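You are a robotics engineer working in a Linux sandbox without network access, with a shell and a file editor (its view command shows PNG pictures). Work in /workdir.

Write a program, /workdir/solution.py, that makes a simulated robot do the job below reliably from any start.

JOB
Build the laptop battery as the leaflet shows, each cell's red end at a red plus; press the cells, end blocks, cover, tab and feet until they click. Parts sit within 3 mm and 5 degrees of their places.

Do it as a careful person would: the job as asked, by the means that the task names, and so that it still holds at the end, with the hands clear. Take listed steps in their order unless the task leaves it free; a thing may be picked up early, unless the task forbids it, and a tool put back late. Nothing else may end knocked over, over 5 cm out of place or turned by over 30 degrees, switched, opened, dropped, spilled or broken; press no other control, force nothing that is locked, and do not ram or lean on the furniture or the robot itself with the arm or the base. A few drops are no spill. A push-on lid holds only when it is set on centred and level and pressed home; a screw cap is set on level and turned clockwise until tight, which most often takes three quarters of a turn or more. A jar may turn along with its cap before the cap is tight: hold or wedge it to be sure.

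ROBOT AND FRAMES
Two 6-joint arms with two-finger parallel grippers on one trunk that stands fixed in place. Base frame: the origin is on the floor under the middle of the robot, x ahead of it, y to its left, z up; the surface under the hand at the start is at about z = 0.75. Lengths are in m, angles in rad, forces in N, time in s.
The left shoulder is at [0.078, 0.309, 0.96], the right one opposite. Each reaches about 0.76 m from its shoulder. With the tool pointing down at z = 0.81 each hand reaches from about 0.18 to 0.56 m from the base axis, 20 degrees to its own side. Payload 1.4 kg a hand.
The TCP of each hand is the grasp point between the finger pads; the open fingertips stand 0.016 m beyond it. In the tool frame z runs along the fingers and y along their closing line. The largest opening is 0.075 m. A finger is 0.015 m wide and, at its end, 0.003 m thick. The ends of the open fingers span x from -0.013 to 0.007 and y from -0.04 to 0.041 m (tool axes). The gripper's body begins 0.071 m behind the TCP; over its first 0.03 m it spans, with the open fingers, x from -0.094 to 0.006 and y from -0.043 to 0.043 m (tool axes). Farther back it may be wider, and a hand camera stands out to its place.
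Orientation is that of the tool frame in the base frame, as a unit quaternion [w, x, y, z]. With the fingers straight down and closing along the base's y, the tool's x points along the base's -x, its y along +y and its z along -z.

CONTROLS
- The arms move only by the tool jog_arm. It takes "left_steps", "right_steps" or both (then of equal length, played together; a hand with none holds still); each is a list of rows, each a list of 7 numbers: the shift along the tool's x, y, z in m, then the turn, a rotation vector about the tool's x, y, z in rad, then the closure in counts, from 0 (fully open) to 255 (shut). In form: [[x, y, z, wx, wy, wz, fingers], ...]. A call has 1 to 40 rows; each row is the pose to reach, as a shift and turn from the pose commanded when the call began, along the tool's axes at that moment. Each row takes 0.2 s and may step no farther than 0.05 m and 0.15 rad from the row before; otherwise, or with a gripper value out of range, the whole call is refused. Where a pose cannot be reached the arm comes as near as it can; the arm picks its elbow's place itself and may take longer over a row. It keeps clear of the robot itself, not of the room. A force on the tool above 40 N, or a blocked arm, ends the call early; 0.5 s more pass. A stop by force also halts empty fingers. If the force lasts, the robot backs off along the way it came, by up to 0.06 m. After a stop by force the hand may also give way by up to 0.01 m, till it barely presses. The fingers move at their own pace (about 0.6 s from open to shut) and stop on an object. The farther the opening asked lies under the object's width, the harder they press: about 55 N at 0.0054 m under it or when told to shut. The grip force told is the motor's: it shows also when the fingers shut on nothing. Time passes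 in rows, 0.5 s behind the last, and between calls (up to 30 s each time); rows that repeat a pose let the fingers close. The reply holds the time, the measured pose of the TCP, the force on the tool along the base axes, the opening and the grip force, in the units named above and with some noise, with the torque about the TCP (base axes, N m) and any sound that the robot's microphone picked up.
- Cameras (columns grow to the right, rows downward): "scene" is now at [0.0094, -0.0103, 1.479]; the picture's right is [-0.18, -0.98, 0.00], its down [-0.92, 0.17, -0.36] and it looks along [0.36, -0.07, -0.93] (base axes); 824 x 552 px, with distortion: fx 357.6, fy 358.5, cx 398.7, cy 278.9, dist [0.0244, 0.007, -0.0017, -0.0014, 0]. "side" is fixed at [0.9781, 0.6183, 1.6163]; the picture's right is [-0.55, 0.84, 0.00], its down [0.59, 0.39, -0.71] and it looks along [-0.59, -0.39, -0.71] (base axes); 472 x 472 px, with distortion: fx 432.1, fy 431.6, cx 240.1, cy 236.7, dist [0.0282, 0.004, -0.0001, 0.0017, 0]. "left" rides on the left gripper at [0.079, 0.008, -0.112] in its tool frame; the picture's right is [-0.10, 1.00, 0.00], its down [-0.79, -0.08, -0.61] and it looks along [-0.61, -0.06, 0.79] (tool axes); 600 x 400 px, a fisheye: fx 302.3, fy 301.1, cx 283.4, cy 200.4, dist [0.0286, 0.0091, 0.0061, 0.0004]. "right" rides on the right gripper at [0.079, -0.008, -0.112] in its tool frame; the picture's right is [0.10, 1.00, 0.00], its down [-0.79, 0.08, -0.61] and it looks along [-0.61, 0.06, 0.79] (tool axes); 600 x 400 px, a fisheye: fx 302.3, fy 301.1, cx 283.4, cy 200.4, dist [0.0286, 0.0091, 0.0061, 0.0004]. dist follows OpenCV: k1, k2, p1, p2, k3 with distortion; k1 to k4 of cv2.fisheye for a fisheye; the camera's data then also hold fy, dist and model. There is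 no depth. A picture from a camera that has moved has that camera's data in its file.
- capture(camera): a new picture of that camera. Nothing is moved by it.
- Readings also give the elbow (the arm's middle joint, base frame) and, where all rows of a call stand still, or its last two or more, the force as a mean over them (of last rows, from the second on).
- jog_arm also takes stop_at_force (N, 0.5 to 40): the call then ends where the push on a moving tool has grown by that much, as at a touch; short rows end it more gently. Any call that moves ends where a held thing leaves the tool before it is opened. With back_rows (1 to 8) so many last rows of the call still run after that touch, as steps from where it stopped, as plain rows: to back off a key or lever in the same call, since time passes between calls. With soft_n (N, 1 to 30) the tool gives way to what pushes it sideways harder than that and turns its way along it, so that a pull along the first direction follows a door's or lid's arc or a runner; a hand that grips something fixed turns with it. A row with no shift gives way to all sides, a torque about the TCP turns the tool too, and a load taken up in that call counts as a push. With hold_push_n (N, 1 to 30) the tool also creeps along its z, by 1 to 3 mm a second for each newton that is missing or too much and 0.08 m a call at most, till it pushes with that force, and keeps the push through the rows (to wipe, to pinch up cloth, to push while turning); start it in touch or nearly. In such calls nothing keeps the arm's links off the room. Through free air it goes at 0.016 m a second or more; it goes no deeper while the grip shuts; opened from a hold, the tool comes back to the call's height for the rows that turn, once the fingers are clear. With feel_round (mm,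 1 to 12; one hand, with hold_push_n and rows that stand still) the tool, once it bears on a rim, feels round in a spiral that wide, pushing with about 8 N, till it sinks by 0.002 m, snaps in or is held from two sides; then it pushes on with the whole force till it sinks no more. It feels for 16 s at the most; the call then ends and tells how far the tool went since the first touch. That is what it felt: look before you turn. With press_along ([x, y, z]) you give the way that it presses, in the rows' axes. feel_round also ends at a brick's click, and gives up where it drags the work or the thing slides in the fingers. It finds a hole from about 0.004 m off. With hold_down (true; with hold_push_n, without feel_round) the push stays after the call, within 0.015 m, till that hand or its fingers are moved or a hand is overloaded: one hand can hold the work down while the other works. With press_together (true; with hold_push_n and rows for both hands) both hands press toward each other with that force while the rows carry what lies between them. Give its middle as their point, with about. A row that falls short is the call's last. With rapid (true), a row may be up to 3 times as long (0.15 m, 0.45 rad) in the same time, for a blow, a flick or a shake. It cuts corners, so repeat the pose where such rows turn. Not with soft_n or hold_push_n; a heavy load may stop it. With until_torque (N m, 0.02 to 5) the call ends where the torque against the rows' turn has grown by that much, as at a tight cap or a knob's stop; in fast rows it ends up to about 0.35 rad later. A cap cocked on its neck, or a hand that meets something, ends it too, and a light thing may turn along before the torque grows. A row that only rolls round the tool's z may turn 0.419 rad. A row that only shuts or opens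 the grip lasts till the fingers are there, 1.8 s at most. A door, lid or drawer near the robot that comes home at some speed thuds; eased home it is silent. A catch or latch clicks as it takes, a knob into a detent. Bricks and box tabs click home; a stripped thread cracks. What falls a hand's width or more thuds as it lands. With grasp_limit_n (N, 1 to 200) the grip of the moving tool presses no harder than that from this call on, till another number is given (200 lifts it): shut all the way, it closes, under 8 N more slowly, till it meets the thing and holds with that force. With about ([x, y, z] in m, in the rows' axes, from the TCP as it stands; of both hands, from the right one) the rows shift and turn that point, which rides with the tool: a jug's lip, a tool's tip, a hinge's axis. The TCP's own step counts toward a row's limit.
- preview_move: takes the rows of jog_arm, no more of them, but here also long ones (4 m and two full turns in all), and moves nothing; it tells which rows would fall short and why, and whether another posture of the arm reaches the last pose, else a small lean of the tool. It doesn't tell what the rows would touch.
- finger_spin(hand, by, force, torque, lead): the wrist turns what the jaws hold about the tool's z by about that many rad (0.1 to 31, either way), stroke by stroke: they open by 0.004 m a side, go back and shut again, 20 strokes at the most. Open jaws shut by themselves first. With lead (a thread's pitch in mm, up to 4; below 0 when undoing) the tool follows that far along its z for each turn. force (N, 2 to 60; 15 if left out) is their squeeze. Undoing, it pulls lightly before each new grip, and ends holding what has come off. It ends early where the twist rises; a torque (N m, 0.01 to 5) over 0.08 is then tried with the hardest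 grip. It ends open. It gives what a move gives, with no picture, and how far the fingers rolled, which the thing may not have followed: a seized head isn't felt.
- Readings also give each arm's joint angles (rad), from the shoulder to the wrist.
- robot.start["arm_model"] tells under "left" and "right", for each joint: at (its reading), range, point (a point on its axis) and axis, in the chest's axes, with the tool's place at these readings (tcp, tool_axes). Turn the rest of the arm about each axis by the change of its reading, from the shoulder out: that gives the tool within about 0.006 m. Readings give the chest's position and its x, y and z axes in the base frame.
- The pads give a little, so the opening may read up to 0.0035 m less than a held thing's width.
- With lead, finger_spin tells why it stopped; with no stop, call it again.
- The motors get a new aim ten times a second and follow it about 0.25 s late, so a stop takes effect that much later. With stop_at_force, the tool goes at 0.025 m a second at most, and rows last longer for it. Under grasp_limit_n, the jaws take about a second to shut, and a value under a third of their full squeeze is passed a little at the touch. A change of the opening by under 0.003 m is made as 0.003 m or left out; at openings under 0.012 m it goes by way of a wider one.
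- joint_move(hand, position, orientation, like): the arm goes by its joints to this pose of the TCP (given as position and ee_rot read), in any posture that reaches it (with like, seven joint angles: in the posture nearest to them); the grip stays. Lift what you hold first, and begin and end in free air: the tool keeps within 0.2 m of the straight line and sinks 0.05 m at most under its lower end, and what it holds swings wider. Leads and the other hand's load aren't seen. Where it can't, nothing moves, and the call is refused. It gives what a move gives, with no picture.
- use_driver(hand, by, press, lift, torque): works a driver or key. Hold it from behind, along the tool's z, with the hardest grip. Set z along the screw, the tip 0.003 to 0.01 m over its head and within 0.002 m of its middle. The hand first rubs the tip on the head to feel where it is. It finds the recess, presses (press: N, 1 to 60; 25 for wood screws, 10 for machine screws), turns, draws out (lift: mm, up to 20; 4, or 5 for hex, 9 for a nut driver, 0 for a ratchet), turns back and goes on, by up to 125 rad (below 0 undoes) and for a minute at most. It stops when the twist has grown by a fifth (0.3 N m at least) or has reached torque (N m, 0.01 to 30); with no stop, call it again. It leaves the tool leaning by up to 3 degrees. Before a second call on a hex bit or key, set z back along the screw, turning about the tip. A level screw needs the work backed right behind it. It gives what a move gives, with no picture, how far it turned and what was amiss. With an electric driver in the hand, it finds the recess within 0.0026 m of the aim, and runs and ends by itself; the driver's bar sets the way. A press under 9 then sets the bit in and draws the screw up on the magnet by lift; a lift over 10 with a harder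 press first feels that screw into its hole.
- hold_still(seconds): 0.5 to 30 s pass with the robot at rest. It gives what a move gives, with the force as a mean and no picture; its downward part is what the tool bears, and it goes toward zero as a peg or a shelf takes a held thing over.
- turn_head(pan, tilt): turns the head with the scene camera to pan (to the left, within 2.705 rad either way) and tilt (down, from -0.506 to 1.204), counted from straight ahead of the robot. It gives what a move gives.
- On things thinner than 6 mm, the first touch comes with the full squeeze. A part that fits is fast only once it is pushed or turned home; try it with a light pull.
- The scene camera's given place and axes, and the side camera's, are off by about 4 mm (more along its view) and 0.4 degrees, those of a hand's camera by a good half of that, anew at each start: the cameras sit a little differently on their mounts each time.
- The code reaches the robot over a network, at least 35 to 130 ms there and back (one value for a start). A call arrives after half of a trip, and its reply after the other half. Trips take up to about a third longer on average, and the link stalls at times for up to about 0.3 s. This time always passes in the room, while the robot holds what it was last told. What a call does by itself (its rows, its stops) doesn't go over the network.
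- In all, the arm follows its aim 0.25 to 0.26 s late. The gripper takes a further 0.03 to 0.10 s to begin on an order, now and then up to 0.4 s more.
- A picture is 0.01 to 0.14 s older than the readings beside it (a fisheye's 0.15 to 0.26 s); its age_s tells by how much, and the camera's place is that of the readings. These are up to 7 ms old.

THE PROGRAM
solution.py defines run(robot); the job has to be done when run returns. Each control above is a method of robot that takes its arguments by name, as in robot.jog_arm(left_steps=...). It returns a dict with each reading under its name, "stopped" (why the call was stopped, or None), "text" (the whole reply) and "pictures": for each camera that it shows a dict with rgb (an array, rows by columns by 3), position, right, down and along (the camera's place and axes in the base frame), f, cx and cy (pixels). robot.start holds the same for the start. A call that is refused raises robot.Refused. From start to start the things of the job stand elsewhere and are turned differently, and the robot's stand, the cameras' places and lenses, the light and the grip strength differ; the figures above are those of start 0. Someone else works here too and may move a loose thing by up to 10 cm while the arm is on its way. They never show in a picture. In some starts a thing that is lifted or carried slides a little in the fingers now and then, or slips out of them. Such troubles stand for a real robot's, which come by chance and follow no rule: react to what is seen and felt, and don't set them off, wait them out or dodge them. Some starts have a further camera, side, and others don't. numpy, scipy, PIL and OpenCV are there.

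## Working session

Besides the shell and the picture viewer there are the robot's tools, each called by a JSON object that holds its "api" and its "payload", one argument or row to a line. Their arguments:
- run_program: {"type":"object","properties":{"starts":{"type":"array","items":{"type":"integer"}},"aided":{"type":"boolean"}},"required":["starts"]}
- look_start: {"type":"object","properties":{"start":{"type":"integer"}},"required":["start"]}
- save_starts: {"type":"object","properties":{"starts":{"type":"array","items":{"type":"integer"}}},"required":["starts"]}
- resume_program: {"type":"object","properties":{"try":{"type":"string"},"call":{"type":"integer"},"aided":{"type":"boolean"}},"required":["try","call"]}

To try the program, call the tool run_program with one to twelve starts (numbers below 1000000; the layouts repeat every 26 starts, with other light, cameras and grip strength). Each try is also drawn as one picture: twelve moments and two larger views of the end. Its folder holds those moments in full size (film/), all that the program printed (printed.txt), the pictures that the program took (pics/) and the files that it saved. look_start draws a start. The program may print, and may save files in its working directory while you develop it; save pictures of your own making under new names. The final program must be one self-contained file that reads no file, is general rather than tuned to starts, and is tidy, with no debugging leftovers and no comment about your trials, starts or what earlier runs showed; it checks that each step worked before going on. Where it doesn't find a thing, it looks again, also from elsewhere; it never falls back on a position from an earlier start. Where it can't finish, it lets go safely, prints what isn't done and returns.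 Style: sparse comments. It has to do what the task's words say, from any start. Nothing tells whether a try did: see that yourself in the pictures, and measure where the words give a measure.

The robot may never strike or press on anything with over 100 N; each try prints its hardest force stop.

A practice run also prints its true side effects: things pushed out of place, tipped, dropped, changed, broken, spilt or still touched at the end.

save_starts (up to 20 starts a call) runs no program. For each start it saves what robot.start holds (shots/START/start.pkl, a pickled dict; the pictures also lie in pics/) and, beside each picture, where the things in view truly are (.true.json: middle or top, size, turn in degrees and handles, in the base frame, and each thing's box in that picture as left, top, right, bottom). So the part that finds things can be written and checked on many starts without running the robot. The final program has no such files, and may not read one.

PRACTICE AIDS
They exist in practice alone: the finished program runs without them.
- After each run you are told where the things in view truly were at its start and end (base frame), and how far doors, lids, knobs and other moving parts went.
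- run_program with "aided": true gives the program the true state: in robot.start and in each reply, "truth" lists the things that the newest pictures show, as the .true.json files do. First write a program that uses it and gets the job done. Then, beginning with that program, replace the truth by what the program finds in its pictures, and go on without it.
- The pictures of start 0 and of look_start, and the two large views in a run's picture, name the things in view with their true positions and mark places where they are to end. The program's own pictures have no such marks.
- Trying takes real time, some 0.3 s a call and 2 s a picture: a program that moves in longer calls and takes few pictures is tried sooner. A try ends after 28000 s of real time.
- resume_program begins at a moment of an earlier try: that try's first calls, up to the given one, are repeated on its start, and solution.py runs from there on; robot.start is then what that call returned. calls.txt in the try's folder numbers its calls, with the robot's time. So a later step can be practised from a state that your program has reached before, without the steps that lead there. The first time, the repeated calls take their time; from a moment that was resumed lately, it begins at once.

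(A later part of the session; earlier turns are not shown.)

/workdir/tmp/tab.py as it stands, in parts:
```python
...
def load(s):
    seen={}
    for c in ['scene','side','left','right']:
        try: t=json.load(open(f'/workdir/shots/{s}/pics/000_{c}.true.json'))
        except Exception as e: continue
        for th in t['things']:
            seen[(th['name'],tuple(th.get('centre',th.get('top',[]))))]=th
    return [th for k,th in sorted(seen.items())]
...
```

```bash
cd /workdir && cat src/50_vision.py src/55_find.py
```

```text
# ---------------------------------------------------------------- vision

TONE_AXES = np.array([[1 / 3, 1 / 3, 1 / 3], [1.3, 0, -1.3], [-0.75, 1.5, -0.75]], np.float32)


def tone(rgb):
    """Log brightness, warmth and greenness: their differences do not depend on the light."""
    return np.log(rgb + 10) @ TONE_AXES.T


def told_pose(picture):
    axes = np.column_stack([picture["right"], picture["down"], picture["along"]])
    return pose(np.array(picture["position"]) * 1000, Rotation.from_matrix(axes).as_matrix())


class View:
    """A picture, its lens and the camera's pose T."""

    def __init__(self, picture, T):
        self.rgb, self.T = np.asarray(picture["rgb"], np.float32), T
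        self.focal = np.array([picture["f"], picture.get("fy", picture["f"])])
        self.centre = np.array([picture["cx"], picture["cy"]])
        self.lens = np.array(picture.get("dist", np.zeros(5)))
        self.fisheye = picture.get("model") == "fisheye"
        self.hidden = np.zeros(self.rgb.shape[:2], np.uint8)

    @property
    def eye(self):
        return self.T[:3, 3]

    def project(self, points):
        x, y, z = np.moveaxis((points - self.eye) @ self.T[:3, :3], -1, 0)
        k = self.lens
        if self.fisheye:
            r = np.maximum(np.hypot(x, y), 1e-9)
            angle = np.arctan2(r, z)
            scale = angle * np.polyval([*k[::-1], 1], angle ** 2) / r
            return np.stack([x * scale, y * scale], -1) * self.focal + self.centre
        x, y = np.clip([x, y] / np.maximum(z, 1e-6), -3, 3)
        r2 = x * x + y * y
        scale = np.polyval([k[4], k[1], k[0], 1], r2) + 2 * (k[2] * y + k[3] * x)
        return np.stack([x * scale + k[3] * r2, y * scale + k[2] * r2], -1) * self.focal + self.centre

    def hide(self, solids, margin):
        """Marks the pixels that the solids cover."""
        self.hidden[:] = 0
        for solid in solids:
            ends = solid.corners[solid.edges[:, :2]]
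            pixels = self.project(np.linspace(ends[:, 0], ends[:, 1], 5).reshape(-1, 3))
            cv2.fillConvexPoly(self.hidden, cv2.convexHull(np.clip(pixels, -3000, 3000).round().astype(np.int32)), 1)
        self.hidden = cv2.dilate(self.hidden, np.ones((2 * margin + 1,) * 2, np.uint8))

    def sample(self, pixels):
        """Colours at a 2-d array of pixels, and which of them are in clear view."""
        pixels = pixels.astype(np.float32)
        rgb = cv2.remap(self.rgb, pixels, None, cv2.INTER_LINEAR, borderMode=cv2.BORDER_REPLICATE)
        return rgb, cv2.remap(self.hidden, pixels, None, cv2.INTER_NEAREST, borderValue=1) == 0


class Outline:
    """Points on the visible edges of some solids, and the picture's profile across each."""

    def __init__(self, view, solids, others, pivot, cov, spacing):
        ends = np.concatenate([solid.edges_from(view.eye) for solid in solids])
        along = ends[:, 1] - ends[:, 0]
        nearest = np.clip(np.sum((view.eye - ends[:, 0]) * along, 1) / norm(along) ** 2, 0, 1)
        distance = norm(ends[:, 0] + nearest[:, None] * along - view.eye)
        count = np.round(norm(along) * view.focal[0] / distance / spacing + 0.2).astype(int)
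        edge = np.repeat(np.arange(len(ends)), count)
        share = (np.arange(len(edge)) - (np.cumsum(count) - count)[edge] + 0.5) / count[edge]
        points, along = ends[edge, 0] + share[:, None] * along[edge], unit(along[edge])
        pixels = view.project(points)
        tangent = unit(view.project(points + 0.1 * along) - pixels)
        cells = np.c_[pixels // (0.8 * spacing), np.abs(tangent[:, 0]) > 0.7]
        keep = np.unique(cells, axis=0, return_index=True)[1]
        keep = keep[np.all((pixels[keep] > 3) & (pixels[keep] < np.array(view.hidden.shape[::-1]) - 4), 1)]
        keep = keep[view.hidden[pixels[keep, 1].astype(int), pixels[keep, 0].astype(int)] == 0]

        sight = points[keep] - view.eye
        across = unit(np.cross(sight, along[keep]))
        aside = across * norm(sight)[:, None] * 1.2 / view.focal[0]
        depth, colour, _ = cast(solids + others, view.eye, unit(np.vstack([sight, sight - aside, sight + aside])))
        depth, colour = depth.reshape(3, -1), tone(colour).reshape(3, -1, 3)
        step = colour[2] - colour[1]
        good = (depth[0] > norm(sight) - 0.7) & (depth.min(0) > norm(sight) - 12) & ~(norm(step) < 0.25)
        keep, across, self.step = keep[good], across[good], step[good]
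        self.points, self.pixels, tangent = points[keep], pixels[keep], tangent[keep]
        self.count = len(keep)
        if not self.count:
            return
        normal = tangent[:, ::-1] * (-1, 1)
        gain = np.sum((view.project(self.points + 0.1 * across) - self.pixels) * normal, 1) / 0.1
        self.normal = normal * np.sign(gain)[:, None]
        self.jacobian = np.abs(gain)[:, None] * np.c_[across, np.cross(self.points - pivot, across)]
        sigma = np.sqrt(np.sum(self.jacobian @ cov * self.jacobian, 1))
        self.range = int(np.clip(3 * np.median(sigma), 3, 70)) + 4
        self.read_profiles(view, tangent)

    def read_profiles(self, view, tangent):
        self.offsets = np.arange(-self.range, self.range + 1)
        lines = self.pixels[:, None] + self.offsets[:, None] * self.normal[:, None]
        samples = [view.sample(lines + shift * tangent[:, None]) for shift in (-1, 0, 1)]
        rgb = np.mean([s[0] for s in samples], 0)
        clear = ndimage.minimum_filter1d(samples[1][1], 5, axis=1)
        change = ndimage.correlate1d(tone(rgb), [-0.5, -0.5, 0, 0.5, 0.5], axis=1)
        size = norm(change) + 1e-6
        known = np.isfinite(self.step[:, :1])
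        agree = np.where(known, np.maximum(np.sum(change * unit(self.step)[:, None], 2), 0) / size, 0.8)
        scale = np.where(known, 0.06 + 0.3 * norm(self.step)[:, None], 0.4)
        self.response = np.tanh(size * agree / scale) * agree ** 2 * clear
        self.slope = norm(ndimage.correlate1d(rgb, [-0.25, -0.75, 0, 0.75, 0.25], axis=1))

    def search(self, mean, cov):
        """The step, within the prior, that lays the most edge points on fitting edges."""
        rng, root = np.random.default_rng(0), np.linalg.cholesky(cov)
        rows = rng.permutation(self.count)[:350]
        centre, shape = np.zeros(6), np.eye(6) * 1.2
        for _ in range(7):
            trials = centre + rng.standard_normal((700, 6)) @ shape.T
            shifts = (mean + trials @ root.T) @ self.jacobian[rows].T
            width = max(np.median(shifts.std(0)) / 3, 0.7)
            wide = ndimage.maximum_filter1d(self.response[rows], 2 * int(width / 1.5) + 1, axis=1)
            wide = np.pad(ndimage.gaussian_filter1d(wide, width, axis=1), ((0, 0), (1, 1)))
            columns = np.clip(np.round(shifts).astype(int) + self.range + 1, 0, 2 * self.range + 2)
            score = wide[np.arange(len(rows)), columns].mean(1) - 0.002 * np.sum(trials ** 2, 1)
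            best = trials[np.argsort(-score)[:35]]
            centre, shape = best[:12].mean(0), np.linalg.cholesky(1.2 * np.cov(best.T) + 1e-6 * np.eye(6))
        return mean + root @ centre

    def nearest_edges(self, expected, slack):
        """For each profile the place and strength of the best edge near the expected place."""
        before, here, after = self.slope[:, :-2], self.slope[:, 1:-1], self.slope[:, 2:]
        places = self.offsets[1:-1] + np.clip(0.5 * (after - before) / (2 * here - before - after + 1e-6), -0.5, 0.5)
        strength = self.response[:, 1:-1] * ((here > before) & (here >= after))
        pick = np.arange(self.count), np.argmax(strength / (1 + ((places - expected[:, None]) / slack) ** 2), 1)
        return places[pick], strength[pick]

    def refine(self, mean, cov, slack):
        """Robust least squares: the step, its covariance and the share of the edges found."""
        step, prior = np.zeros(6), np.linalg.inv(cov)
        for width in np.geomspace(slack, 0.9, 5):
            places, strength = self.nearest_edges(self.jacobian @ step, 1.5 * width)
            self.weight = strength / (1 + ((places - self.jacobian @ step) / width) ** 2) ** 2
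            weighted = self.jacobian.T * self.weight / (0.5 + self.weight.sum() / 100)
            information = prior + weighted @ self.jacobian
            step = np.linalg.solve(information, prior @ mean + weighted @ places)
        found = strength * np.exp(-0.5 * (places - self.jacobian @ step) ** 2)
        return step, np.linalg.inv(information), found.mean()


class Fit:
    """A pose, its covariance, and how well and at how many points the picture bears it out."""

    def __init__(self, T, cov, score=0.0, count=0):
        self.T, self.cov, self.score, self.count = T, cov, score, count


def align(view, model, prior, cov, others=(), spacing=3.0, search=True):
    """Moves the model from its prior pose until its edges lie on those of the picture."""
    fit = Fit(prior, cov)
    for slack in ((None, 4.0, 1.5) if search else (3.0, 1.5)):
        outline = Outline(view, moved(model, fit.T), list(others), fit.T[:3, 3], cov * (slack is None), spacing)
        if outline.count < 8:
            return Fit(prior, cov)
        if slack is None:
            fit = Fit(nudged(fit.T, outline.search(np.zeros(6), cov)), cov)
        else:
            step, after, score = outline.refine(offset(prior, fit.T), cov, slack)
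            fit = Fit(nudged(fit.T, step), after, score, outline.count)
    return fit


# ---------------------------------------------------------------- finding the parts

OUTWARD = np.array([-EX, EX, -EY, EY])
MAT_EDGES = np.abs([*MAT_X, *MAT_Y])
GLARE, EDGE_WORTH = 50.0, 4.0


def find_mat(view):
    """The work frame in the base frame, roughly, from the mat's blue rectangle."""
    grid = np.stack([*np.meshgrid(np.arange(-750, 750, 5), np.arange(-450, 450, 5)), np.zeros((180, 300))], -1)
    found = []
    for yaw in np.arange(-135, -44, 2) * DEG:
        frame = pose((500, 0, MAT_HEIGHT), EZ * yaw)
        rgb, seen = view.sample(view.project(apply(frame, grid)))
        blue = np.clip((rgb[..., 2] - rgb[..., 0]) / (rgb.mean(2) + 40), 0, 0.25) * seen
        inner, outer = (cv2.boxFilter(blue, -1, size, normalize=False) for size in ((129, 43), (141, 55)))
        score = 2 * inner - outer
        found.append((score.max(), frame @ pose(grid.reshape(-1, 3)[score.argmax()] - EY * np.mean(MAT_Y))))
    return max(found, key=lambda item: item[0])[1]


def mismatch(tones, expected, light_slack, fading=0.0):
    """How unlike the expected tones are; gloss and blur may fade a colour by the given share."""
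    miss, hue = (tones - expected) * np.float32([1 / light_slack, 10, 18]), expected * np.float32([0, 10, 18]) * fading
    strength = np.sum(hue ** 2, -1)
    colour_miss = np.sum(miss[..., 1:] ** 2, -1) - np.sum(miss * hue, -1) ** 2 / (1 + 1.07 * strength)
    return np.log1p((miss[..., 0] ** 2 + colour_miss / (1 + 0.07 * strength)) / 2)


def creases(rgb):
    """The structure tensor (xx, xy, yy), scaled to about one on the crest of each clear edge."""
    gx, gy = (cv2.Sobel(rgb, -1, *order, scale=1 / 8) for order in ((1, 0), (0, 1)))
    tensor = np.stack([np.mean(product, 2) for product in (gx * gx, 2 * gx * gy, gy * gy)], -1)
    crest = cv2.dilate(tensor[..., 0] + tensor[..., 2], np.ones((5, 5), np.uint8))
    return tensor / (crest + (0.5 + 0.02 * rgb.mean(2)) ** 2)[..., None]


def on_bench(points):
    """Whether a part can lie there: on the table and not among the laptops or under the leaflet."""
    flat = points.reshape(-1, 3) * (1, 1, 0)
    free = np.min([solid.distance(flat) for solid in CLUTTER], 0) > 3
    return (free & (flat[:, 0] < TABLE_RIGHT) & (flat[:, 1] > TABLE_FRONT) & (flat[:, 1] < 185)).reshape(points.shape[:-1])


def resting(size, R, xy, tipped):
    """Poses of a box, turned by R and put down at xy: on the mat, on the table, or tipped over the mat's edge."""
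    half = np.abs(R) @ size / 2
    beyond = xy @ OUTWARD[:, :2].T - MAT_EDGES
    out, beyond = OUTWARD[beyond.argmax(1)], beyond.max(1)
    reach = np.sum(np.abs(out) * half, 1)
    angle = np.arcsin(-TABLE / np.maximum(beyond + reach, -TABLE))
    stable = (beyond + half[:, 2] * np.tan(angle) > -1) & (half[:, 2] * np.tan(angle) < reach + 1) & (beyond < reach)
    corners = (np.array([*itertools.product(MAT_X, MAT_Y)]) - xy[:, None]) @ R[:, :2]
    apart = np.any(np.maximum(corners.min(1), -corners.max(1)) > size / 2 - 2, 1)
    tipped = stable & ~apart & (tipped | ((beyond > 1) & (beyond < reach - 2)))
    tip = Rotation.from_rotvec(np.cross(EZ, out) * (angle * tipped)[:, None])
    arm = beyond[:, None] * out + half * EZ
    T = np.tile(np.eye(4), (len(R), 1, 1))
    T[:, :3, :3] = tip.as_matrix() @ R
    T[:, :3, 3] = np.c_[xy, TABLE * (~tipped & (beyond > 1))] - beyond[:, None] * out + tip.apply(arm)
    return T


class Chart:
    """A picture laid out on the mat's plane, with how unlike the bare bench each millimetre of it looks."""
    GRID = np.stack([*np.meshgrid(np.arange(-440, 450), np.arange(-215, 215)), np.zeros((430, 890))], -1)
    ORIGIN = GRID[0, 0, :2]
    ON_MAT = np.all(GRID @ OUTWARD.T < MAT_EDGES, -1)
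    BEHIND = GRID[:, 0, 1] > MAT_Y[1] - 2

    def __init__(self, view):
        self.view, self.eye, self.close = view, view.eye.copy(), view.eye[2] < 400
        rgb, self.seen = view.sample(view.project(self.GRID))
        sample = rgb[self.seen & self.ON_MAT & (rgb[..., 2] > 1.2 * rgb[..., 0])]
        if len(sample) > 300:
            rgb *= MAT / np.median(sample, 0)
        self.tones, self.creases = tone(rgb), creases(rgb)
        self.strange = np.minimum(*(mismatch(self.tones, tone(np.float32(colour)), 0.6) for colour in (MAT, WOOD)))
        self.even_light(self.seen & (self.strange < 0.6))
        rows = self.tones[self.BEHIND]
        usual = ndimage.median_filter(rows[:, ::5], size=(1, 21, 1)).repeat(5, 1)
        usual = np.clip(usual, np.float32([0, -0.6, -0.03]), np.float32([9, 0.55, 0.16]))
        self.strange[self.BEHIND] = np.minimum(self.strange[self.BEHIND], mismatch(rows, usual, 0.25))
        self.strange, self.clear = np.minimum(self.strange, 2.3), self.seen

    def even_light(self, bare):
        excess = (self.tones[..., 0] - tone(np.float32(MAT))[0]) * bare
        self.tones[..., 0] -= cv2.blur(excess, (121, 121)) / (cv2.blur(np.float32(bare), (121, 121)) + 0.02)

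    def pixels(self, points):
        sight = points - self.eye
        return self.eye[:2] - self.ORIGIN + sight[..., :2] * (self.eye[2] / np.maximum(-sight[..., 2:], 1))

    def leave_out(self, solids):
        clear = np.uint8(self.seen)
        for solid in solids:
            cv2.fillConvexPoly(clear, cv2.convexHull(np.int32(self.pixels(solid.corners).round())), 0)
        self.clear = cv2.erode(clear, np.ones((5, 5), np.uint8), borderValue=0) > 0

    def spots(self, kind):
        """The places with the most of the kind's colour."""
        looks = tone(np.float32([0.8 * kind.colour, 0.9 * kind.colour + GLARE]))
        unlike = np.minimum(*(mismatch(self.tones[::2, ::2], look, 0.3, 0.3) for look in looks))
        gain = np.clip(self.strange[::2, ::2] - unlike, -0.1, 2) * self.clear[::2, ::2]
        gain = cv2.GaussianBlur(gain, (0, 0), np.sqrt(kind.size[0] * kind.size[1]) / 8)
        peaks = (gain > 0.05) & (gain == ndimage.maximum_filter(gain, 13))
        places = self.GRID[::2, ::2][peaks][np.argsort(-gain[peaks])]
        places += (self.eye - places) * 5 / self.eye[2]
        return list(places[on_bench(places)])

    def cells(self, points):
        """The index into the chart of where the points show."""
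        return tuple(np.int32(np.clip(self.pixels(points).round(), 0, np.array(self.seen.shape[::-1]) - 1)).T[::-1])

    def marking(self, kind, T):
        """How clearly the kind's marks show where the pose puts them, from 0 to 1, and the area that tells."""
        points, normals = apply(T, kind.points), kind.normals @ T[:3, :3].T
        area = np.maximum(normals @ unit(self.eye - T[:3, 3]) - 0.2, 0) * kind.areas * self.seen[self.cells(points)]
        plain, marked = (area > 0) & ~kind.marked, (area > 0) & kind.marked
        if not marked.any() or not plain.any():
            return 0.0, 0.0
        bare = tone(kind.colour * shade(normals))
        odd = self.tones[self.cells(points)] - bare
        alike = plain & (np.max(normals @ normals[marked].T, 1) > 0.9)
        odd, expected = (odd - np.median(odd[alike if alike.any() else plain], 0))[marked], (tone(kind.colours * shade(normals)) - bare)[marked]
        return np.average(np.sum(odd * expected, 1) / np.sum(expected ** 2, 1), weights=area[marked]), area[marked].sum()

    def colour_evidence(self, kind, poses, visible=True):
        """For each pose, how much of the area that the part would cover looks like it, and that area."""
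        R, shifts = poses[:, :3, :3].transpose(0, 2, 1), poses[:, None, :3, 3]
        normals, sight = kind.normals @ R, unit(self.eye - shifts)
        area = np.sum(normals * sight, -1) * kind.areas * visible
        glare = GLARE * np.sum(normals * unit(sight - self.view.T[:3, 2]), -1, keepdims=True) ** 16
        trial, point = np.nonzero(area > 0)
        at = self.cells((kind.points @ R + shifts)[trial, point])
        expected = tone(np.float32(0.95 * kind.colours[point] * shade(normals[trial, point]) + glare[trial, point]))
        gain = np.clip(self.strange[at] - mismatch(self.tones[at], expected, 0.2, 0.3), -2, 2.5) / 2
        area = area[trial, point] * self.clear[at]
        return np.bincount(trial, gain * area, len(poses)), np.bincount(trial, area, len(poses))

    def evidence(self, kind, poses, visible=True):
        score, area = self.colour_evidence(kind, poses, visible)
        return score + (self.edge_evidence(kind.hull, poses) if self.close and kind is not CELL else 0), area

    def shows(self, kind, T, visible=True):
        (colour,), (area,) = self.colour_evidence(kind, T[None], visible)
        area = max(area, np.sum(kind.areas * visible) / 20 + kind.areas.sum() / 20)
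        return colour > 0.1 * area and self.evidence(kind, T[None], visible)[0][0] > 0.3 * area

    def edge_evidence(self, hull, poses):
        R, shifts = poses[:, :3, :3], poses[:, None, :3, 3]
        facing = ((self.eye - shifts) @ R)[:, 0] @ hull.normals.T + hull.offsets
        trial, edge = np.nonzero(facing[:, hull.edges[:, 2:]].max(2) > 0.08 * norm(self.eye - shifts))
        ends = self.pixels(hull.corners @ R.transpose(0, 2, 1) + shifts)[trial[:, None], hull.edges[edge, :2]]
        along = ends[:, 1] - ends[:, 0]
        pixels = np.float32(ends[:, :1] + np.linspace(0.07, 0.93, 8)[:, None] * along[:, None])
        x, y = unit(along).T
        response = np.sum(cv2.remap(self.creases, pixels, None, cv2.INTER_LINEAR) * np.c_[y * y, -x * y, x * x][:, None], 2)
        clear = cv2.remap(np.uint8(self.clear), pixels, None, cv2.INTER_NEAREST)
        return np.bincount(trial, EDGE_WORTH * norm(along) * np.mean((response - 0.25) * clear, 1), len(poses))


def search_resting(kind, charts, place, face, tipped):
    """The best pose at rest near the place with that axis upright, by annealing."""
    rng, count = np.random.default_rng(0), 300
    lying = pose(turn=np.cross(np.eye(3)[face], EZ) * np.pi / 2)[:3, :3]
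    scale = np.array([kind.size.max() / 6 + 2] * 2 + [0.6])
    state = np.c_[place[:2] + scale[:2] * rng.standard_normal((count, 2)), rng.uniform(0, 2 * np.pi, count)]
    for heat in np.geomspace(0.6, 0.02, 12):
        poses = resting(kind.size, Rotation.from_rotvec(state[:, 2:] * EZ).as_matrix() @ lying, state[:, :2], tipped)
        score, area = np.mean([chart.evidence(kind, poses) for chart in charts], 0)
        order = np.argsort(-score - 1e5 * on_bench(poses[:, :3, 3]))
        fresh = state[order[rng.integers(16, size=110)]] + heat * scale * rng.standard_normal((110, 3))
        fresh[:25, 2] += np.pi
        state = np.r_[state[order[:10]], fresh]
    return Fit(poses[order[0]], None, score[order[0]], area[order[0]] + 1)


def search_propped(kind, charts, start):
    """The best pose near the start for a part that lies on other things."""
    rng, poses = np.random.default_rng(0), start[None]
    for heat in np.geomspace(1, 0.03, 18):
        steps = heat * rng.standard_normal((120, 6)) * (7, 7, 7, 0.35, 0.35, 0.35)
        poses = np.array([*poses, *(nudged(poses[rng.integers(len(poses))], step) for step in steps)])
        score, area = np.mean([chart.evidence(kind, poses) for chart in charts], 0)
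        lowest = poses[:, 2, 3] - np.abs(poses[:, 2, :3]) @ kind.size / 2
        order = np.argsort(area * np.maximum(np.abs(lowest - 10) - 14, 0) / 20 - score)[:12]
        poses = poses[order]
    return Fit(poses[0], None, score[order[0]], area[order[0]] + 1)


def ways_to_lie(kind, charts, place):
    faces = [2] if kind in (CELL, COVER) else [2, np.argmin(kind.size[:2])]
    at_edge = abs(np.max(place @ OUTWARD.T - MAT_EDGES)) < kind.size.max() / 2
    return [search_resting(kind, charts, place, face, tipped) for face in faces for tipped in {False, at_edge}]


def locate(kind, charts, place):
    return max(ways_to_lie(kind, charts, place), key=lambda fit: fit.score)


def right_way_up(kind, charts, T):
    """The pose or its flip, whichever the marks bear out."""
    def marking(T):
        strength, area = np.array([chart.marking(kind, T) for chart in charts] + [(0.15 + 0.01 * T[2, 2], 1.0)]).T
        return np.average(strength, weights=area)
    return max((T, T @ turned(EX, np.pi)), key=marking)


def find_parts(chart, wanted, known, doubted):
    """(kind, pose) of as many of the wanted kinds as show; of two claims on a place the stronger wins."""
    wanted, found = list(wanted), []
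    for least in (0.5,) if chart.close else (0.45, 0.3, 0.15, 0.02):
        chart.leave_out(known + [kind.hull.moved(T) for kind, T in found])
        claims = [(kind, locate(kind, [chart], place)) for kind in dict.fromkeys(wanted)
                  if not (kind is FOOT and GAUGE in wanted and least > 0.2)
                  for place in [p for p in chart.spots(kind) if not doubted(kind, p)][:wanted.count(kind) + 1 + (least < 0.2)]]
        for kind, fit in sorted(claims, key=lambda claim: -claim[1].score):
            taken = clearance(apply(fit.T, 0.6 * kind.points), [other.hull.moved(T) for other, T in found]) < 0
            if kind in wanted and not taken and fit.score > least * max(fit.count, kind.areas.sum() / 5):
                wanted.remove(kind)
                found.append((kind, fit.T))
    return found
```

```bash
cd /workdir && cat dev/d.sh dev/build.py dev/logwrap.py dev/ed.py; ls dev tmp | tr '\n' ' '; grep -n "=====\|TROUBLE" runs/025_start2/dbg.txt | cut -c1-120
```

```text
#!/bin/bash
# d.sh run start from to [exclude-regex]
awk -v a=$3 -v b=$4 '$1>=a && $1<=b' /workdir/runs/$(printf %03d $1)_start$2/dbg.txt | grep -Ev "${5:-^$}" | sed 's/-0\.0/0/g; s/\.0\b//g' | cut -c1-150
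import sys,glob,re
src=''.join(open(f).read().rstrip('\n')+'\n\n\n' for f in sorted(glob.glob('/workdir/src/*.py'))).rstrip('\n')+'\n'
if 'final' in sys.argv:
    src=''.join(l for l in src.splitlines(True) if not(l.strip().startswith('note(') or l.rstrip().endswith('# dbg')))
else:
    src+=open('/workdir/dev/logwrap.py').read()+'\n'+'\n'.join(sys.argv[1:])+'\n'
compile(src,'s','exec'); open('/workdir/solution.py','w').write(src); print(len(src.splitlines()),'lines')


# ======== development only ========
import pickle as _pk, time as _tm
class _Log:
    def __init__(s, robot):
        s._r = robot; s.start = robot.start; s.Refused = robot.Refused; s.n = 0; s.old = []; s.truth = s.M = s.yaw = None; s.t = 0
        if globals().get('_REPLAY'):
            import sys; sys.path += ['/workdir/dev']
            from rd import readlog
            s.old = readlog(_REPLAY[0])[:_REPLAY[1] + 1]; s.start = s.old[0][2]
        s.f = open('log.pkl', 'wb'); s._put('start', {}, s.start)
    def _put(s, name, kw, r):
        if isinstance(r, dict):
            s.t = r.get('time_s', s.t)
            if r.get('pictures'): s.truth = r.get('truth')
            r = dict(r); r['pictures'] = {c: dict(p, rgb=cv2.imencode('.png', p['rgb'])[1]) for c, p in (r.get('pictures') or {}).items()}
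        _pk.dump((name, kw, r), s.f); s.f.flush()
    def __getattr__(s, name):
        def call(**kw):
            s.n += 1
            if s.n < len(s.old):
                assert s.old[s.n][0] == name, ('replay differs', s.n, name)
                r = s.old[s.n][2]; s._put(name, kw, r)
                if s.n == len(s.old) - 1: print('==== live from here')
                if isinstance(r, str): raise s.Refused(r)
                return r
            try: r = getattr(s._r, name)(**kw)
            except s.Refused as e:
                s._put(name, kw, 'REFUSED ' + str(e)); raise
            s._put(name, kw, r); return r
        return call
_run = run
def run(robot):
    global _LOG
    _LOG = _Log(robot); t = _tm.time(); c = _tm.process_time()
    try: _run(_LOG)
    finally: print('calls', _LOG.n, 'sim s', round(_LOG.t), 'MB', __import__('resource').getrusage(0).ru_maxrss // 1024, 'real s', round(_tm.time() - t), 'cpu s', round(_tm.process_time() - c))
import warnings as _w; _w.filterwarnings('ignore', 'Gimbal')
np.set_printoptions(suppress=True, precision=1, linewidth=200)
_NAMES = {'green round cell': 'cell', 'blue contact block': 'block', 'white charge gauge': 'gauge', 'red protection board': 'board', 'yellow thermal cutout': 'cutout', 'black battery cover': 'cover', 'orange release tab': 'tab', 'grey battery foot': 'foot'}
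_dbg = None
def _fmt(a):
    if isinstance(a, np.ndarray) and a.shape == (4, 4): a = np.r_[a[:3, 3], Rotation.from_matrix(a[:3, :3]).as_euler('xyz')]
    if isinstance(a, np.ndarray): return '[' + ' '.join(f'{v:.1f}' for v in (a / [1, 1, 1, DEG, DEG, DEG] if a.shape == (6,) else a.ravel())) + ']'
    return f'{a:.2f}' if isinstance(a, (float, np.floating)) else str(a)
def note(*a, view=None, truth=None):
    global _dbg, _vf
    if _dbg is None: _dbg = open('dbg.txt', 'w', buffering=1); _vf = open('vposes.pkl', 'wb')
    extra = ''
    if view is not None: _pk.dump((_LOG.n, view.T, np.packbits(view.hidden)), _vf); _vf.flush()
    if truth is not None and _LOG.truth:
        mat = [t for t in _LOG.truth if 'mat board' in t['name'] and 'centre' in t]
        if mat: _LOG.M = pose(np.r_[np.array(mat[0]['centre'][:2]) * 1000, 760], EZ * mat[0]['yaw'] * DEG) @ pose((0, 40, 0)); _LOG.yaw = mat[0]['yaw']
        c = [(apply(inv(_LOG.M), np.array(t['centre']) * 1000), t) for t in _LOG.truth if _NAMES.get(t['name']) == truth.name and 'centre' in t and _LOG.M is not None]
        if c:
            p, t = min(c, key=lambda e: norm(e[0] - a[-1][:3, 3])); extra = f"TRUE {_fmt(p)} y{(t.get('yaw', 0) - _LOG.yaw + 180) % 360 - 180:.0f} t{t.get('tilt')}"
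    print(_LOG.n, *map(_fmt, a), extra, file=_dbg)
def skip(job, seat):
    return bool(globals().get('_ONLY')) and not any(seat.name.startswith(n) for n in _ONLY)
def sub(f,a,b):
    f=f if '/' in f else __import__('glob').glob(f'/workdir/src/{f}*.py')[0]
    s=open(f).read(); assert s.count(a)==1,(f,a,s.count(a)); open(f,'w').write(s.replace(a,b))
def between(f,a,b,new):
    f=f if '/' in f else __import__('glob').glob(f'/workdir/src/{f}*.py')[0]
    s=open(f).read(); assert s.count(a)==1,(f,a,s.count(a)); i=s.index(a); j=s.index(b,i+len(a)) if b else len(s); open(f,'w').write(s[:i]+new+s[j:])
dev: __pycache__ arm0.py ba.py base0.py build.py calls.py cam.py common.py crop.py cu.py d.sh ed.py geo.py hp.py logwrap.py mont.py rd.py replay.py truth.py x_base.py  tmp: S0.py a.png a.txt an16.py b.png b.txt b1.py b2.pkl b2.py b3.py b4.py b5.py ba1.py ba2.py c1.py c2.py cal.pkl cal2.pkl cal3.pkl col1.py col2.py col3.py col4.py col5.py e1.py e2.py e3.py exp1.py exp2.py exp3.py exp4.py exp5.py exp_m.py f1.py f2.py f3.py f4.py fing.py fing2.py frames.pkl handviews.pkl j1.pkl j1.py j2.py j3.py jt.py kin2.py m0.png m12.png m18.png m24.png m30.png m6.png mont.py o1.png o1.py o2.png p.pkl p1.py p2.py p3.pkl s1.py sol020.py t.py tab.py v1.py 23:20 ===== gauge 
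62:67 ===== contact block 
87:96 ===== cell 1 
109:123 ===== cell 2 
131:147 ===== cell 3 
153:171 ===== cell 4 
176:197 ===== cell 5 
198:221 ===== cell 6 
218:240 TROUBLE the cell 6 is not seated 
231:251 TROUBLE the grasp of the cell failed 
239:259 ===== board 
259:282 ===== cutout 
279:301 ===== cover 
301:324 ===== left foot 
322:351 ===== right foot 
343:378 ===== tab 
387:431 TROUBLE the tab is not seated 
426:468 TROUBLE the tab is not seated 
466:507 TROUBLE the tab is not seated 
505:544 TROUBLE the tab is not seated 
527:564 TROUBLE the grasp of the tab failed 
566:601 TROUBLE the tab is not seated 
606:640 TROUBLE the tab is not seated 
645:677 TROUBLE the tab is not seated 
684:714 TROUBLE the tab is not seated 
706:734 TROUBLE the grasp of the tab failed 
```

```bash
cd /workdir && dev/d.sh 25 2 378 470 "look|shell"; python3 - <<'E'
import json,glob
for s in (2,25,4,16,23,0,3):
    f=glob.glob(f'/workdir/shots/{s}/pics/*scene*.true.json')[0]
    d=json.load(open(f)); d=d if isinstance(d,list) else d.get('things',d)
    for t in d:
        if 'tab' in t['name'] or 'foot' in t['name']: print(s,{k:v for k,v in t.items() if k not in('box',)})
E
```

```text
378 ===== tab 
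380 measure tab 1.26 True [-9.1 -166.7 -3 90 0 24.7] TRUE [-8.2 -166.9 -3] y-155 t90
380 refine tab 0.65/103 True [-8.8 -166.5 -3 90.5 -0.1 24.5] TRUE [-8.2 -166.9 -3] y-155 t90
382 measure tab 1.32 True [-9.1 -166.8 -3 90 0 -155.8] TRUE [-8.2 -166.9 -3] y-155 t90
382 refine tab 0.70/88 True [-9.1 -166.6 -3.1 89 -0.1 -155.4] TRUE [-8.2 -166.9 -3] y-155 t90
382 plan left 7.01 False take [-14.9 -156.6 10.2 179.9 33 120.5] leave [-37.6 -119.3 22.5 180 -36.9 150] 
389 refine tab 0.61/109 True [-9.3 -167.1 -3.2 89.2 -0.1 -154.7] TRUE [-8.2 -166.9 -3] y-155 t90
390 landed [-0.2 -0.5 -1.3 0.3 0.1 -0.2] 
392 landed [0.3 -1.8 -0.1 -0.1 0.3 -0.3] 
393 width 25.30 26.00 
394 hold 0.28/43 [0.8 -0.1 0.2 0.1 0.2 -0.1] 25.30 
399 hold 0.91/72 [0.2 0 0.1 0 1.2 0] 25.30 
399 hold 0.92/72 [0.2 0 0 0 1.7 0] 25.30 
400 set down [1.4 0.6 -1.2 0.1 -0.3 0] 
406 measure tab 1.16 True [-42.2 -115.1 5 0 0 59.8] TRUE [-41.3 -116.3 5] y-120 t180
406 refine tab 0.59/103 True [-42 -115.2 5 -0.7 -0.2 59.8] TRUE [-41.3 -116.3 5] y-120 t180
406 plan left 0.07 True take [-42.7 -114.9 19.4 179.8 4.7 149.7] leave [-0.4 12.7 44.7 -180 4 -89.9] 
409 refine tab 0.76/111 True [-41.9 -115.2 4.9 -1.1 -0.2 60] TRUE [-41.3 -116.3 5] y-120 t180
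410 landed [1 -1 0.4 0 0 -0.6] 
411 width 25.10 26.00 
412 hold 0.57/76 [-0.1 0.2 0.4 0.1 -1 -0.1] 25.10 
416 hold 0.57/75 [0.1 -0.1 0.2 0 0.4 -0.1] 25.10 
416 hold 0.58/76 [-0.9 -0.1 1.9 0 0.3 -0.1] 25.10 
418 eased in [1 1] [-1.3 -0.3 0.3 -0.3 0.1 0.3] [] 
423 refine tab 0.70/111 True [-0.6 12.5 29.8 -3.7 0.8 -179.6] TRUE [-1.1 12 29] y1 t180
423 in seat [-0.3 -0.2 0.9 3.7 -0.8 0.4] 
425 touch [-1.3 -1.9 -0.1 -0.4 0.2 -0.1] 
426 press 14 [-0.2 0.2 0 0 0 0] [] 
427 press 20 [-0.5 0.4 0 -0.2 0.1 0.1] [] 
428 press 26 [0.2 0 0 -0.2 0 0] [] 
429 press 31 [0.1 0.1 0 -0.2 0 0] [] 
430 press 36 [0 0.1 0 -0.1 0 0] [] 
431 TROUBLE the tab is not seated 
433 refine tab 0.69/112 True [-0.7 12.4 30 -4.2 0.7 -179.5] TRUE [-1.1 12 29] y1 t180
433 in seat [-0.4 -0.2 1 4.2 -0.7 0.5] 
435 touch [-0.7 -2.4 -0.8 -0.4 0.2 -0.2] 
436 press 14 [1 -0.2 0.2 0 -0.1 -0.1] [] 
437 press 20 [0.9 -0.2 0.1 0 -0.1 -0.1] [] 
438 press 26 [1 -0.3 0.1 -0.1 -0.1 -0.1] [] 
439 press 31 [0.9 -0.2 0.2 -0.1 -0.1 -0.1] [] 
440 press 36 [0.7 -0.1 0.1 0 -0.1 -0.1] [] 
443 measure tab 1.57 True [1.8 15.3 24.5 -12 5.9 178] TRUE [-1.1 12 29] y1 t180
443 refine tab 0.41/64 True [1.8 15.1 24.5 -11.5 5.8 178.5] TRUE [-1.1 12 29] y1 t180
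445 measure tab 1.35 True [-0.3 12.1 30.4 1.5 -5.6 -2.3] TRUE [-1.1 12 29] y1 t180
445 refine tab 0.74/104 True [-0.5 12.3 30.3 3.8 -3.6 -1.3] TRUE [-1.1 12 29] y1 t180
445 plan left 0.07 True take [-1.5 10.8 44.6 -176.4 7.7 -90.8] leave [-0.3 12 44.8 -180 4 -90] 
447 refine tab 0.74/110 True [-0.4 12.2 30.2 3.8 -3.5 -1.3] TRUE [-1.1 12 29] y1 t180
448 landed [0.6 0.6 0.5 0.1 0 -0.2] 
449 width 25.50 26.00 
450 hold 0.67/74 [-0.2 0.1 0.3 -0.1 -0.7 0.1] 25.50 
453 hold 0.50/81 [0.2 0.1 0.3 -0.1 1.5 0.1] 25.30 
453 hold 0.57/80 [-0.9 0 2.6 -0.1 3.2 0.2] 25.30 
455 eased in [1 1] [-1.1 -0.4 0.9 0.2 0 0] [] 
460 refine tab 0.71/109 True [-0.6 12.1 29.8 4.2 -0.3 -0.3] TRUE [-1.1 12 29] y0 t180
460 in seat [-0.2 -0.4 0.8 4.2 -0.3 -0.3] 
462 touch [-0.4 -1.8 -0.4 -0.5 0 0] 
463 press 14 [0.5 -0.4 0.1 -0.1 0 -0.2] [] 
464 press 20 [0.7 -0.7 0.1 -0.2 0 -0.2] [] 
465 press 26 [0.7 -0.7 0.1 0 -0.1 -0.2] [] 
466 press 31 [0.4 -0.3 0.1 -0.2 0 -0.2] [] 
467 press 36 [0.6 -0.5 0.1 -0.1 -0.1 -0.2] [] 
468 TROUBLE the tab is not seated 
470 refine tab 0.71/111 True [-0.8 12.2 29.7 4.4 0.1 0.1] TRUE [-1.1 12 29] y0 t180
470 in seat [-0.2 -0.4 0.7 4.4 0.1 0.1] 
2 {'name': 'orange release tab', 'centre': [0.266, 0.067, 0.757], 'size': [0.026, 0.014, 0.01], 'yaw': 116.0, 'tilt': 90, 'foot_top_z': [0.75, 0.764]}
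2 {'name': 'grey battery foot', 'centre': [0.306, -0.119, 0.765], 'size': [0.016, 0.026, 0.011], 'yaw': -5.0, 'tilt': 0, 'foot_top_z': [0.76, 0.771]}
2 {'name': 'grey battery foot', 'centre': [0.377, -0.21, 0.765], 'size': [0.016, 0.026, 0.011], 'yaw': -139.0, 'tilt': 0, 'foot_top_z': [0.76, 0.771]}
25 {'name': 'orange release tab', 'centre': [0.246, -0.092, 0.757], 'size': [0.026, 0.014, 0.01], 'yaw': -122.0, 'tilt': 90, 'foot_top_z': [0.75, 0.764]}
25 {'name': 'grey battery foot', 'centre': [0.255, -0.019, 0.755], 'size': [0.016, 0.026, 0.011], 'yaw': 34.0, 'tilt': 0, 'foot_top_z': [0.75, 0.761]}
25 {'name': 'grey battery foot', 'centre': [0.225, -0.346, 0.765], 'size': [0.016, 0.026, 0.011], 'yaw': -13.0, 'tilt': 0, 'foot_top_z': [0.76, 0.771]}
4 {'name': 'orange release tab', 'centre': [0.559, -0.338, 0.755], 'size': [0.026, 0.014, 0.01], 'yaw': -18.0, 'tilt': 0, 'foot_top_z': [0.75, 0.76]}
4 {'name': 'grey battery foot', 'centre': [0.651, -0.004, 0.758], 'size': [0.016, 0.026, 0.011], 'yaw': -80.0, 'tilt': 90, 'foot_top_z': [0.75, 0.766]}
4 {'name': 'grey battery foot', 'centre': [0.686, -0.316, 0.755], 'size': [0.016, 0.026, 0.011], 'yaw': -133.0, 'tilt': 0, 'foot_top_z': [0.75, 0.761]}
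16 {'name': 'orange release tab', 'centre': [0.193, -0.388, 0.755], 'size': [0.026, 0.014, 0.01], 'yaw': -77.0, 'tilt': 0, 'foot_top_z': [0.75, 0.76]}
16 {'name': 'grey battery foot', 'centre': [0.46, -0.25, 0.758], 'size': [0.016, 0.026, 0.011], 'yaw': 130.0, 'tilt': 90, 'foot_top_z': [0.75, 0.766]}
16 {'name': 'grey battery foot', 'centre': [0.258, -0.384, 0.755], 'size': [0.016, 0.026, 0.011], 'yaw': -107.0, 'tilt': 0, 'foot_top_z': [0.75, 0.761]}
23 {'name': 'orange release tab', 'centre': [0.431, -0.148, 0.763], 'size': [0.026, 0.014, 0.01], 'yaw': 45.0, 'tilt': 39, 'foot_top_z': [0.75, 0.776]}
23 {'name': 'grey battery foot', 'centre': [0.652, 0.009, 0.758], 'size': [0.016, 0.026, 0.011], 'yaw': -54.0, 'tilt': 90, 'foot_top_z': [0.75, 0.766]}
23 {'name': 'grey battery foot', 'centre': [0.584, -0.282, 0.755], 'size': [0.016, 0.026, 0.011], 'yaw': 83.0, 'tilt': 0, 'foot_top_z': [0.75, 0.761]}
0 {'name': 'orange release tab', 'centre': [0.241, -0.318, 0.763], 'size': [0.026, 0.014, 0.01], 'yaw': 23.0, 'tilt': 38, 'foot_top_z': [0.75, 0.775]}
0 {'name': 'grey battery foot', 'centre': [0.523, -0.031, 0.765], 'size': [0.016, 0.026, 0.011], 'yaw': -21.0, 'tilt': 0, 'foot_top_z': [0.76, 0.771]}
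0 {'name': 'grey battery foot', 'centre': [0.297, -0.249, 0.765], 'size': [0.016, 0.026, 0.011], 'yaw': -88.0, 'tilt': 0, 'foot_top_z': [0.76, 0.771]}
3 {'name': 'orange release tab', 'centre': [0.407, -0.158, 0.765], 'size': [0.026, 0.014, 0.01], 'yaw': -77.0, 'tilt': 0, 'foot_top_z': [0.76, 0.77]}
3 {'name': 'grey battery foot', 'centre': [0.56, -0.033, 0.762], 'size': [0.016, 0.026, 0.011], 'yaw': 99.0, 'tilt': 35, 'foot_top_z': [0.75, 0.774]}
3 {'name': 'grey battery foot', 'centre': [0.368, -0.167, 0.765], 'size': [0.016, 0.026, 0.011], 'yaw': -87.0, 'tilt': 0, 'foot_top_z': [0.76, 0.771]}
```

```bash
cd /workdir && cat dev/cu.py; dev/d.sh 25 3 0 900 | grep -E "(measure|refine) (tab|foot)" | head -20;  dev/d.sh 25 4 0 1900 | grep -E "(measure) (tab|foot)|TROUBLE|=====" | head -70
```

```text
# usage: cu.py run x y z r n1 n2 ... [/ run x y z r n...]   close-ups (r=0: whole pictures)
exec(open('/workdir/dev/common.py').read())
ims=[]
for g in ' '.join(sys.argv[1:]).split('/'):
    a=g.split(); V=runviews(a[0]); c=np.array(list(map(float,a[1:4]))); r=float(a[4])
    for n in a[5:]:
        if r: ims.append(closeup(V[int(n)],c,r,330,tag=f'{a[0]} {n}'))
        else:
            im=cv2.resize(V[int(n)].rgb[...,::-1].clip(0,255).astype(np.uint8),(600,400)); cv2.putText(im,f'{a[0]} {n}',(2,14),0,.5,(0,255,255)); ims.append(im)
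sheet(ims,cols=min(len(ims),4 if r else 2))
320 measure foot 1.07 True [184 -137.9 5.5 0 0 177] TRUE [184.1 -138.6 5] y-5 t0
320 refine foot 0.46/118 True [184.4 -137.8 5.4 0.5 0.3 175.8] TRUE [184.1 -138.6 5] y-5 t0
323 refine foot 0.67/98 True [184.7 -138.5 5.2 0.9 0.2 174.9] TRUE [184.1 -138.6 5] y-5 t0
340 refine foot 0.90/71 True [-82.4 0.5 29.5 2.2 -4.6 178.2] TRUE [-82.3 -0.2 31] y-1 t0
347 measure foot 0.54 True [102.7 90.1 -4.5 0 0 158.9] TRUE [103.1 89.9 -5] y162 t0
347 refine foot 0.55/76 True [102.6 90.5 -4.5 -0.1 -0.6 160.4] TRUE [103.1 89.9 -5] y162 t0
349 measure foot 0.59 True [102.6 90 -4.5 0 0 159.8] TRUE [103.1 89.9 -5] y162 t0
349 refine foot 0.54/85 True [102.7 90.5 -4.5 0 -0.6 161.1] TRUE [103.1 89.9 -5] y162 t0
356 refine foot 0.62/17 True [104.3 90 -4.5 -0.1 -0.6 161.9] TRUE [103.1 89.9 -5] y162 t0
373 measure foot 1.07 True [179.1 -9.7 5.5 0 0 29.1] TRUE [179 -9.6 5] y-150 t0
373 refine foot 0.56/93 True [178.7 -9.8 5.4 -0.8 -0.2 29.9] TRUE [179 -9.6 5] y-150 t0
376 refine foot 0.60/111 True [179.4 -10 5.4 -0.9 0.3 29.7] TRUE [179 -9.6 5] y-150 t0
390 refine foot 0.89/73 True [82.6 0.3 29.4 -1.6 -5.6 0.7] TRUE [82.2 -1.1 31] y-180 t0
396 measure tab 1.42 True [179.9 -98.1 5 0 0 -174.2] TRUE [180.6 -98.7 5] y5 t0
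396 refine tab 0.85/97 True [180.1 -97.9 4.9 -0.3 0.1 -174.8] TRUE [180.6 -98.7 5] y5 t0
399 refine tab 0.75/110 True [180.1 -97.8 4.6 -0.2 0.2 -174.8] TRUE [180.6 -98.7 5] y5 t0
413 refine tab 0.68/113 True [-0.6 14.5 29.1 0.2 0.6 179.8] TRUE [0.3 12.5 31] y0 t0
20 ===== gauge 
28 TROUBLE the gauge is not under the fingers 
76 TROUBLE the gauge does not go in 
110 ===== contact block 
121 TROUBLE the block is not under the fingers 
151 TROUBLE the contact block does not go in 
199 ===== cell 1 
231 ===== cell 2 
257 ===== cell 3 
276 TROUBLE the cell 3 is not seated 
305 ===== cell 4 
330 ===== cell 5 
373 ===== cell 6 
415 ===== board 
433 TROUBLE the board does not go in 
471 ===== cutout 
493 ===== cover 
519 ===== left foot 
524 measure foot 1.07 True [372.8 43 -4.5 0 0 127] TRUE [373.5 40 -5] y-57 t0
535 TROUBLE something is in the way of the right hand 
546 measure foot 1.02 True [372.4 43 -4.5 0 0 124.4] TRUE [373.5 40 -5] y-56 t0
557 TROUBLE something is in the way of the right hand 
568 measure foot 1.02 True [372.8 43 -4.5 0 0 127.9] TRUE [373.5 40 -5] y-56 t0
579 TROUBLE something is in the way of the right hand 
590 measure foot 1.00 True [371.8 43.7 -4.5 0 0 128.2] TRUE [372.7 41.2 -5] y-55 t0
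602 TROUBLE something is in the way of the right hand 
613 measure foot 1.01 True [371.8 40 -4.5 0 0 127.5] TRUE [373.2 39.1 -5] y-55 t0
625 TROUBLE something is in the way of the right hand 
636 measure foot 1.13 True [373.7 40 -4.5 0 0 -50.5] TRUE [373 38.1 -5] y-54 t0
639 TROUBLE the foot is not under the fingers 
650 measure foot 1.10 True [373.5 40.3 -4.5 0 0 -50.1] TRUE [373 38.1 -5] y-54 t0
674 measure foot 0.95 True [49 -114.2 5.5 0 0 89.3] TRUE [47.3 -114.7 5] y89 t0
701 ===== right foot 
703 measure foot 0.69 True [61.3 81.8 -2 -99.5 -90 0] TRUE [62.3 81.5 -2] y-4 t90
705 measure foot 0.62 True [61.4 81.9 -2 80.5 -90 0] TRUE [62.3 81.5 -2] y-4 t90
727 measure foot 1.19 True [89.5 -117 5.5 0 0 -90.1] TRUE [88.8 -117.8 5] y-91 t180
761 TROUBLE the right foot is not seated 
775 measure foot 1.24 True [80.9 -3.8 23 -18.8 13 179] TRUE [83.9 -13.5 32] y-175 t162
777 measure foot 1.27 True [83.7 -14.8 31.7 -9.3 12.8 -173.7] TRUE [83.9 -13.5 32] y-175 t162
789 TROUBLE something is in the way of the right hand 
795 measure foot 1.25 True [83.6 -12.2 30.1 -23 8.8 -175.7] TRUE [83.2 -12.3 32] y-171 t166
797 measure foot 1.26 True [84.5 -11.9 29.9 -23.5 11.3 -169.9] TRUE [83.2 -12.3 32] y-171 t166
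801 TROUBLE the foot is not under the fingers 
806 measure foot 1.54 True [82.4 -5.7 27.6 -0.2 12.3 -171.3] TRUE [83.2 -12.3 32] y-171 t166
808 measure foot 1.49 True [83.6 -10.5 31.3 1.7 12.6 -170.8] TRUE [83.2 -12.3 32] y-171 t166
840 TROUBLE the right foot is not seated 
854 measure foot 0.91 True [64.6 -7.4 13.5 92.1 54.7 -140.5] TRUE [129 -43.3 9] y90 t150
856 measure foot 0.88 True [61 8.5 4.8 121.7 -86.5 145.7] TRUE [129 -43.3 9] y90 t150
858 measure foot 0.71 True [69.7 3.5 8.8 89.8 -83.2 174.6] TRUE [129 -43.3 9] y90 t150
858 TROUBLE there is no way to grasp the foot 
863 measure foot 0.92 True [62.9 3.7 7.1 111.5 -84.2 153.5] TRUE [129 -43.3 9] y90 t150
865 measure foot 0.76 True [69 3.6 7.5 169.4 -88.9 103.3] TRUE [129 -43.3 9] y90 t150
865 TROUBLE there is no way to grasp the foot 
869 measure foot 0.90 True [61.7 6.4 6.4 120 -87.9 148] TRUE [129 -43.3 9] y90 t150
871 measure foot 0.73 True [69.8 5 7.5 85.7 -88.6 5.6] TRUE [129 -43.3 9] y90 t150
871 TROUBLE there is no way to grasp the foot 
876 measure foot 0.87 True [63.1 2.9 8.6 175.4 -86.5 93.9] TRUE [129 -43.3 9] y90 t150
878 measure foot 0.76 True [68.5 1.6 9.9 -126.2 -88.4 38.3] TRUE [129 -43.3 9] y90 t150
878 TROUBLE there is no way to grasp the foot 
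882 measure foot 0.89 True [61.5 5.8 5.2 130.1 -85.4 135.9] TRUE [129 -43.3 9] y90 t150
884 measure foot 0.72 True [70 4.3 6.6 -70.6 -82.4 152] TRUE [129 -43.3 9] y90 t150
884 TROUBLE there is no way to grasp the foot 
889 measure foot 0.88 True [63.2 3.4 8 -90.5 -90 0] TRUE [129 -43.3 9] y90 t150
891 measure foot 0.75 True [68.5 -5.9 16.2 4.1 -88.3 88.6] TRUE [129 -43.3 9] y90 t150
891 TROUBLE there is no way to grasp the foot 
```

```bash
cd /workdir && python3 dev/cu.py 25.2 -9 -166.7 -3 22 380 382 389 / 25.2 -42 -115 5 22 409 / 25.3 180 -98 5 22 396 399 / 25.3 179 -10 5 22 376 / 25.4 89.5 -117 5.5 22 727 730 / 25.4 61.3 81.8 -2 22 703 705
```

```text
Traceback (most recent call last):
  File "/workdir/dev/cu.py", line 7, in <module>
    if r: ims.append(closeup(V[int(n)],c,r,330,tag=f'{a[0]} {n}'))
                             ~^^^^^^^^
KeyError: 730
```

View /workdir/tmp/o1.png

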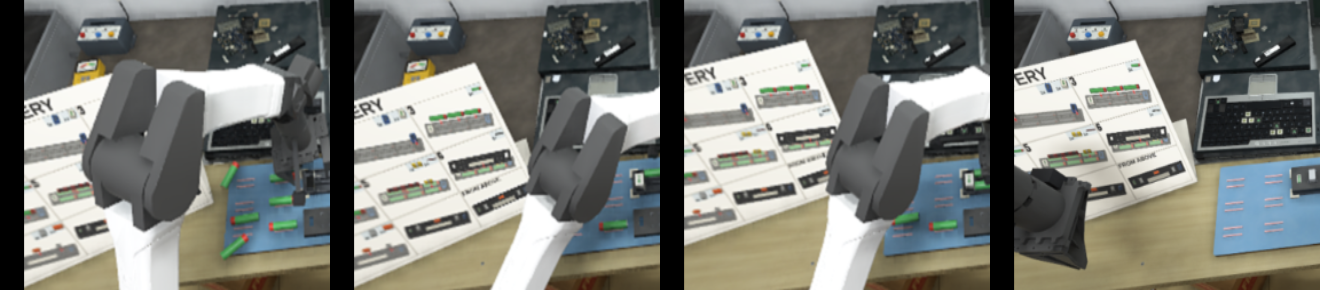

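```bash
cd /workdir && python3 dev/cu.py 25.2 -9 -166.7 -3 22 380 382 389 / 25.2 -42 -115 5 22 406 409 / 25.3 180 -98 5 22 396 399 / 25.3 179 -10 5 22 373 376 / 25.4 89.5 -117 5.5 22 727 / 25.4 61.3 81.8 -2 22 703 705
```

```text
(no output)
```

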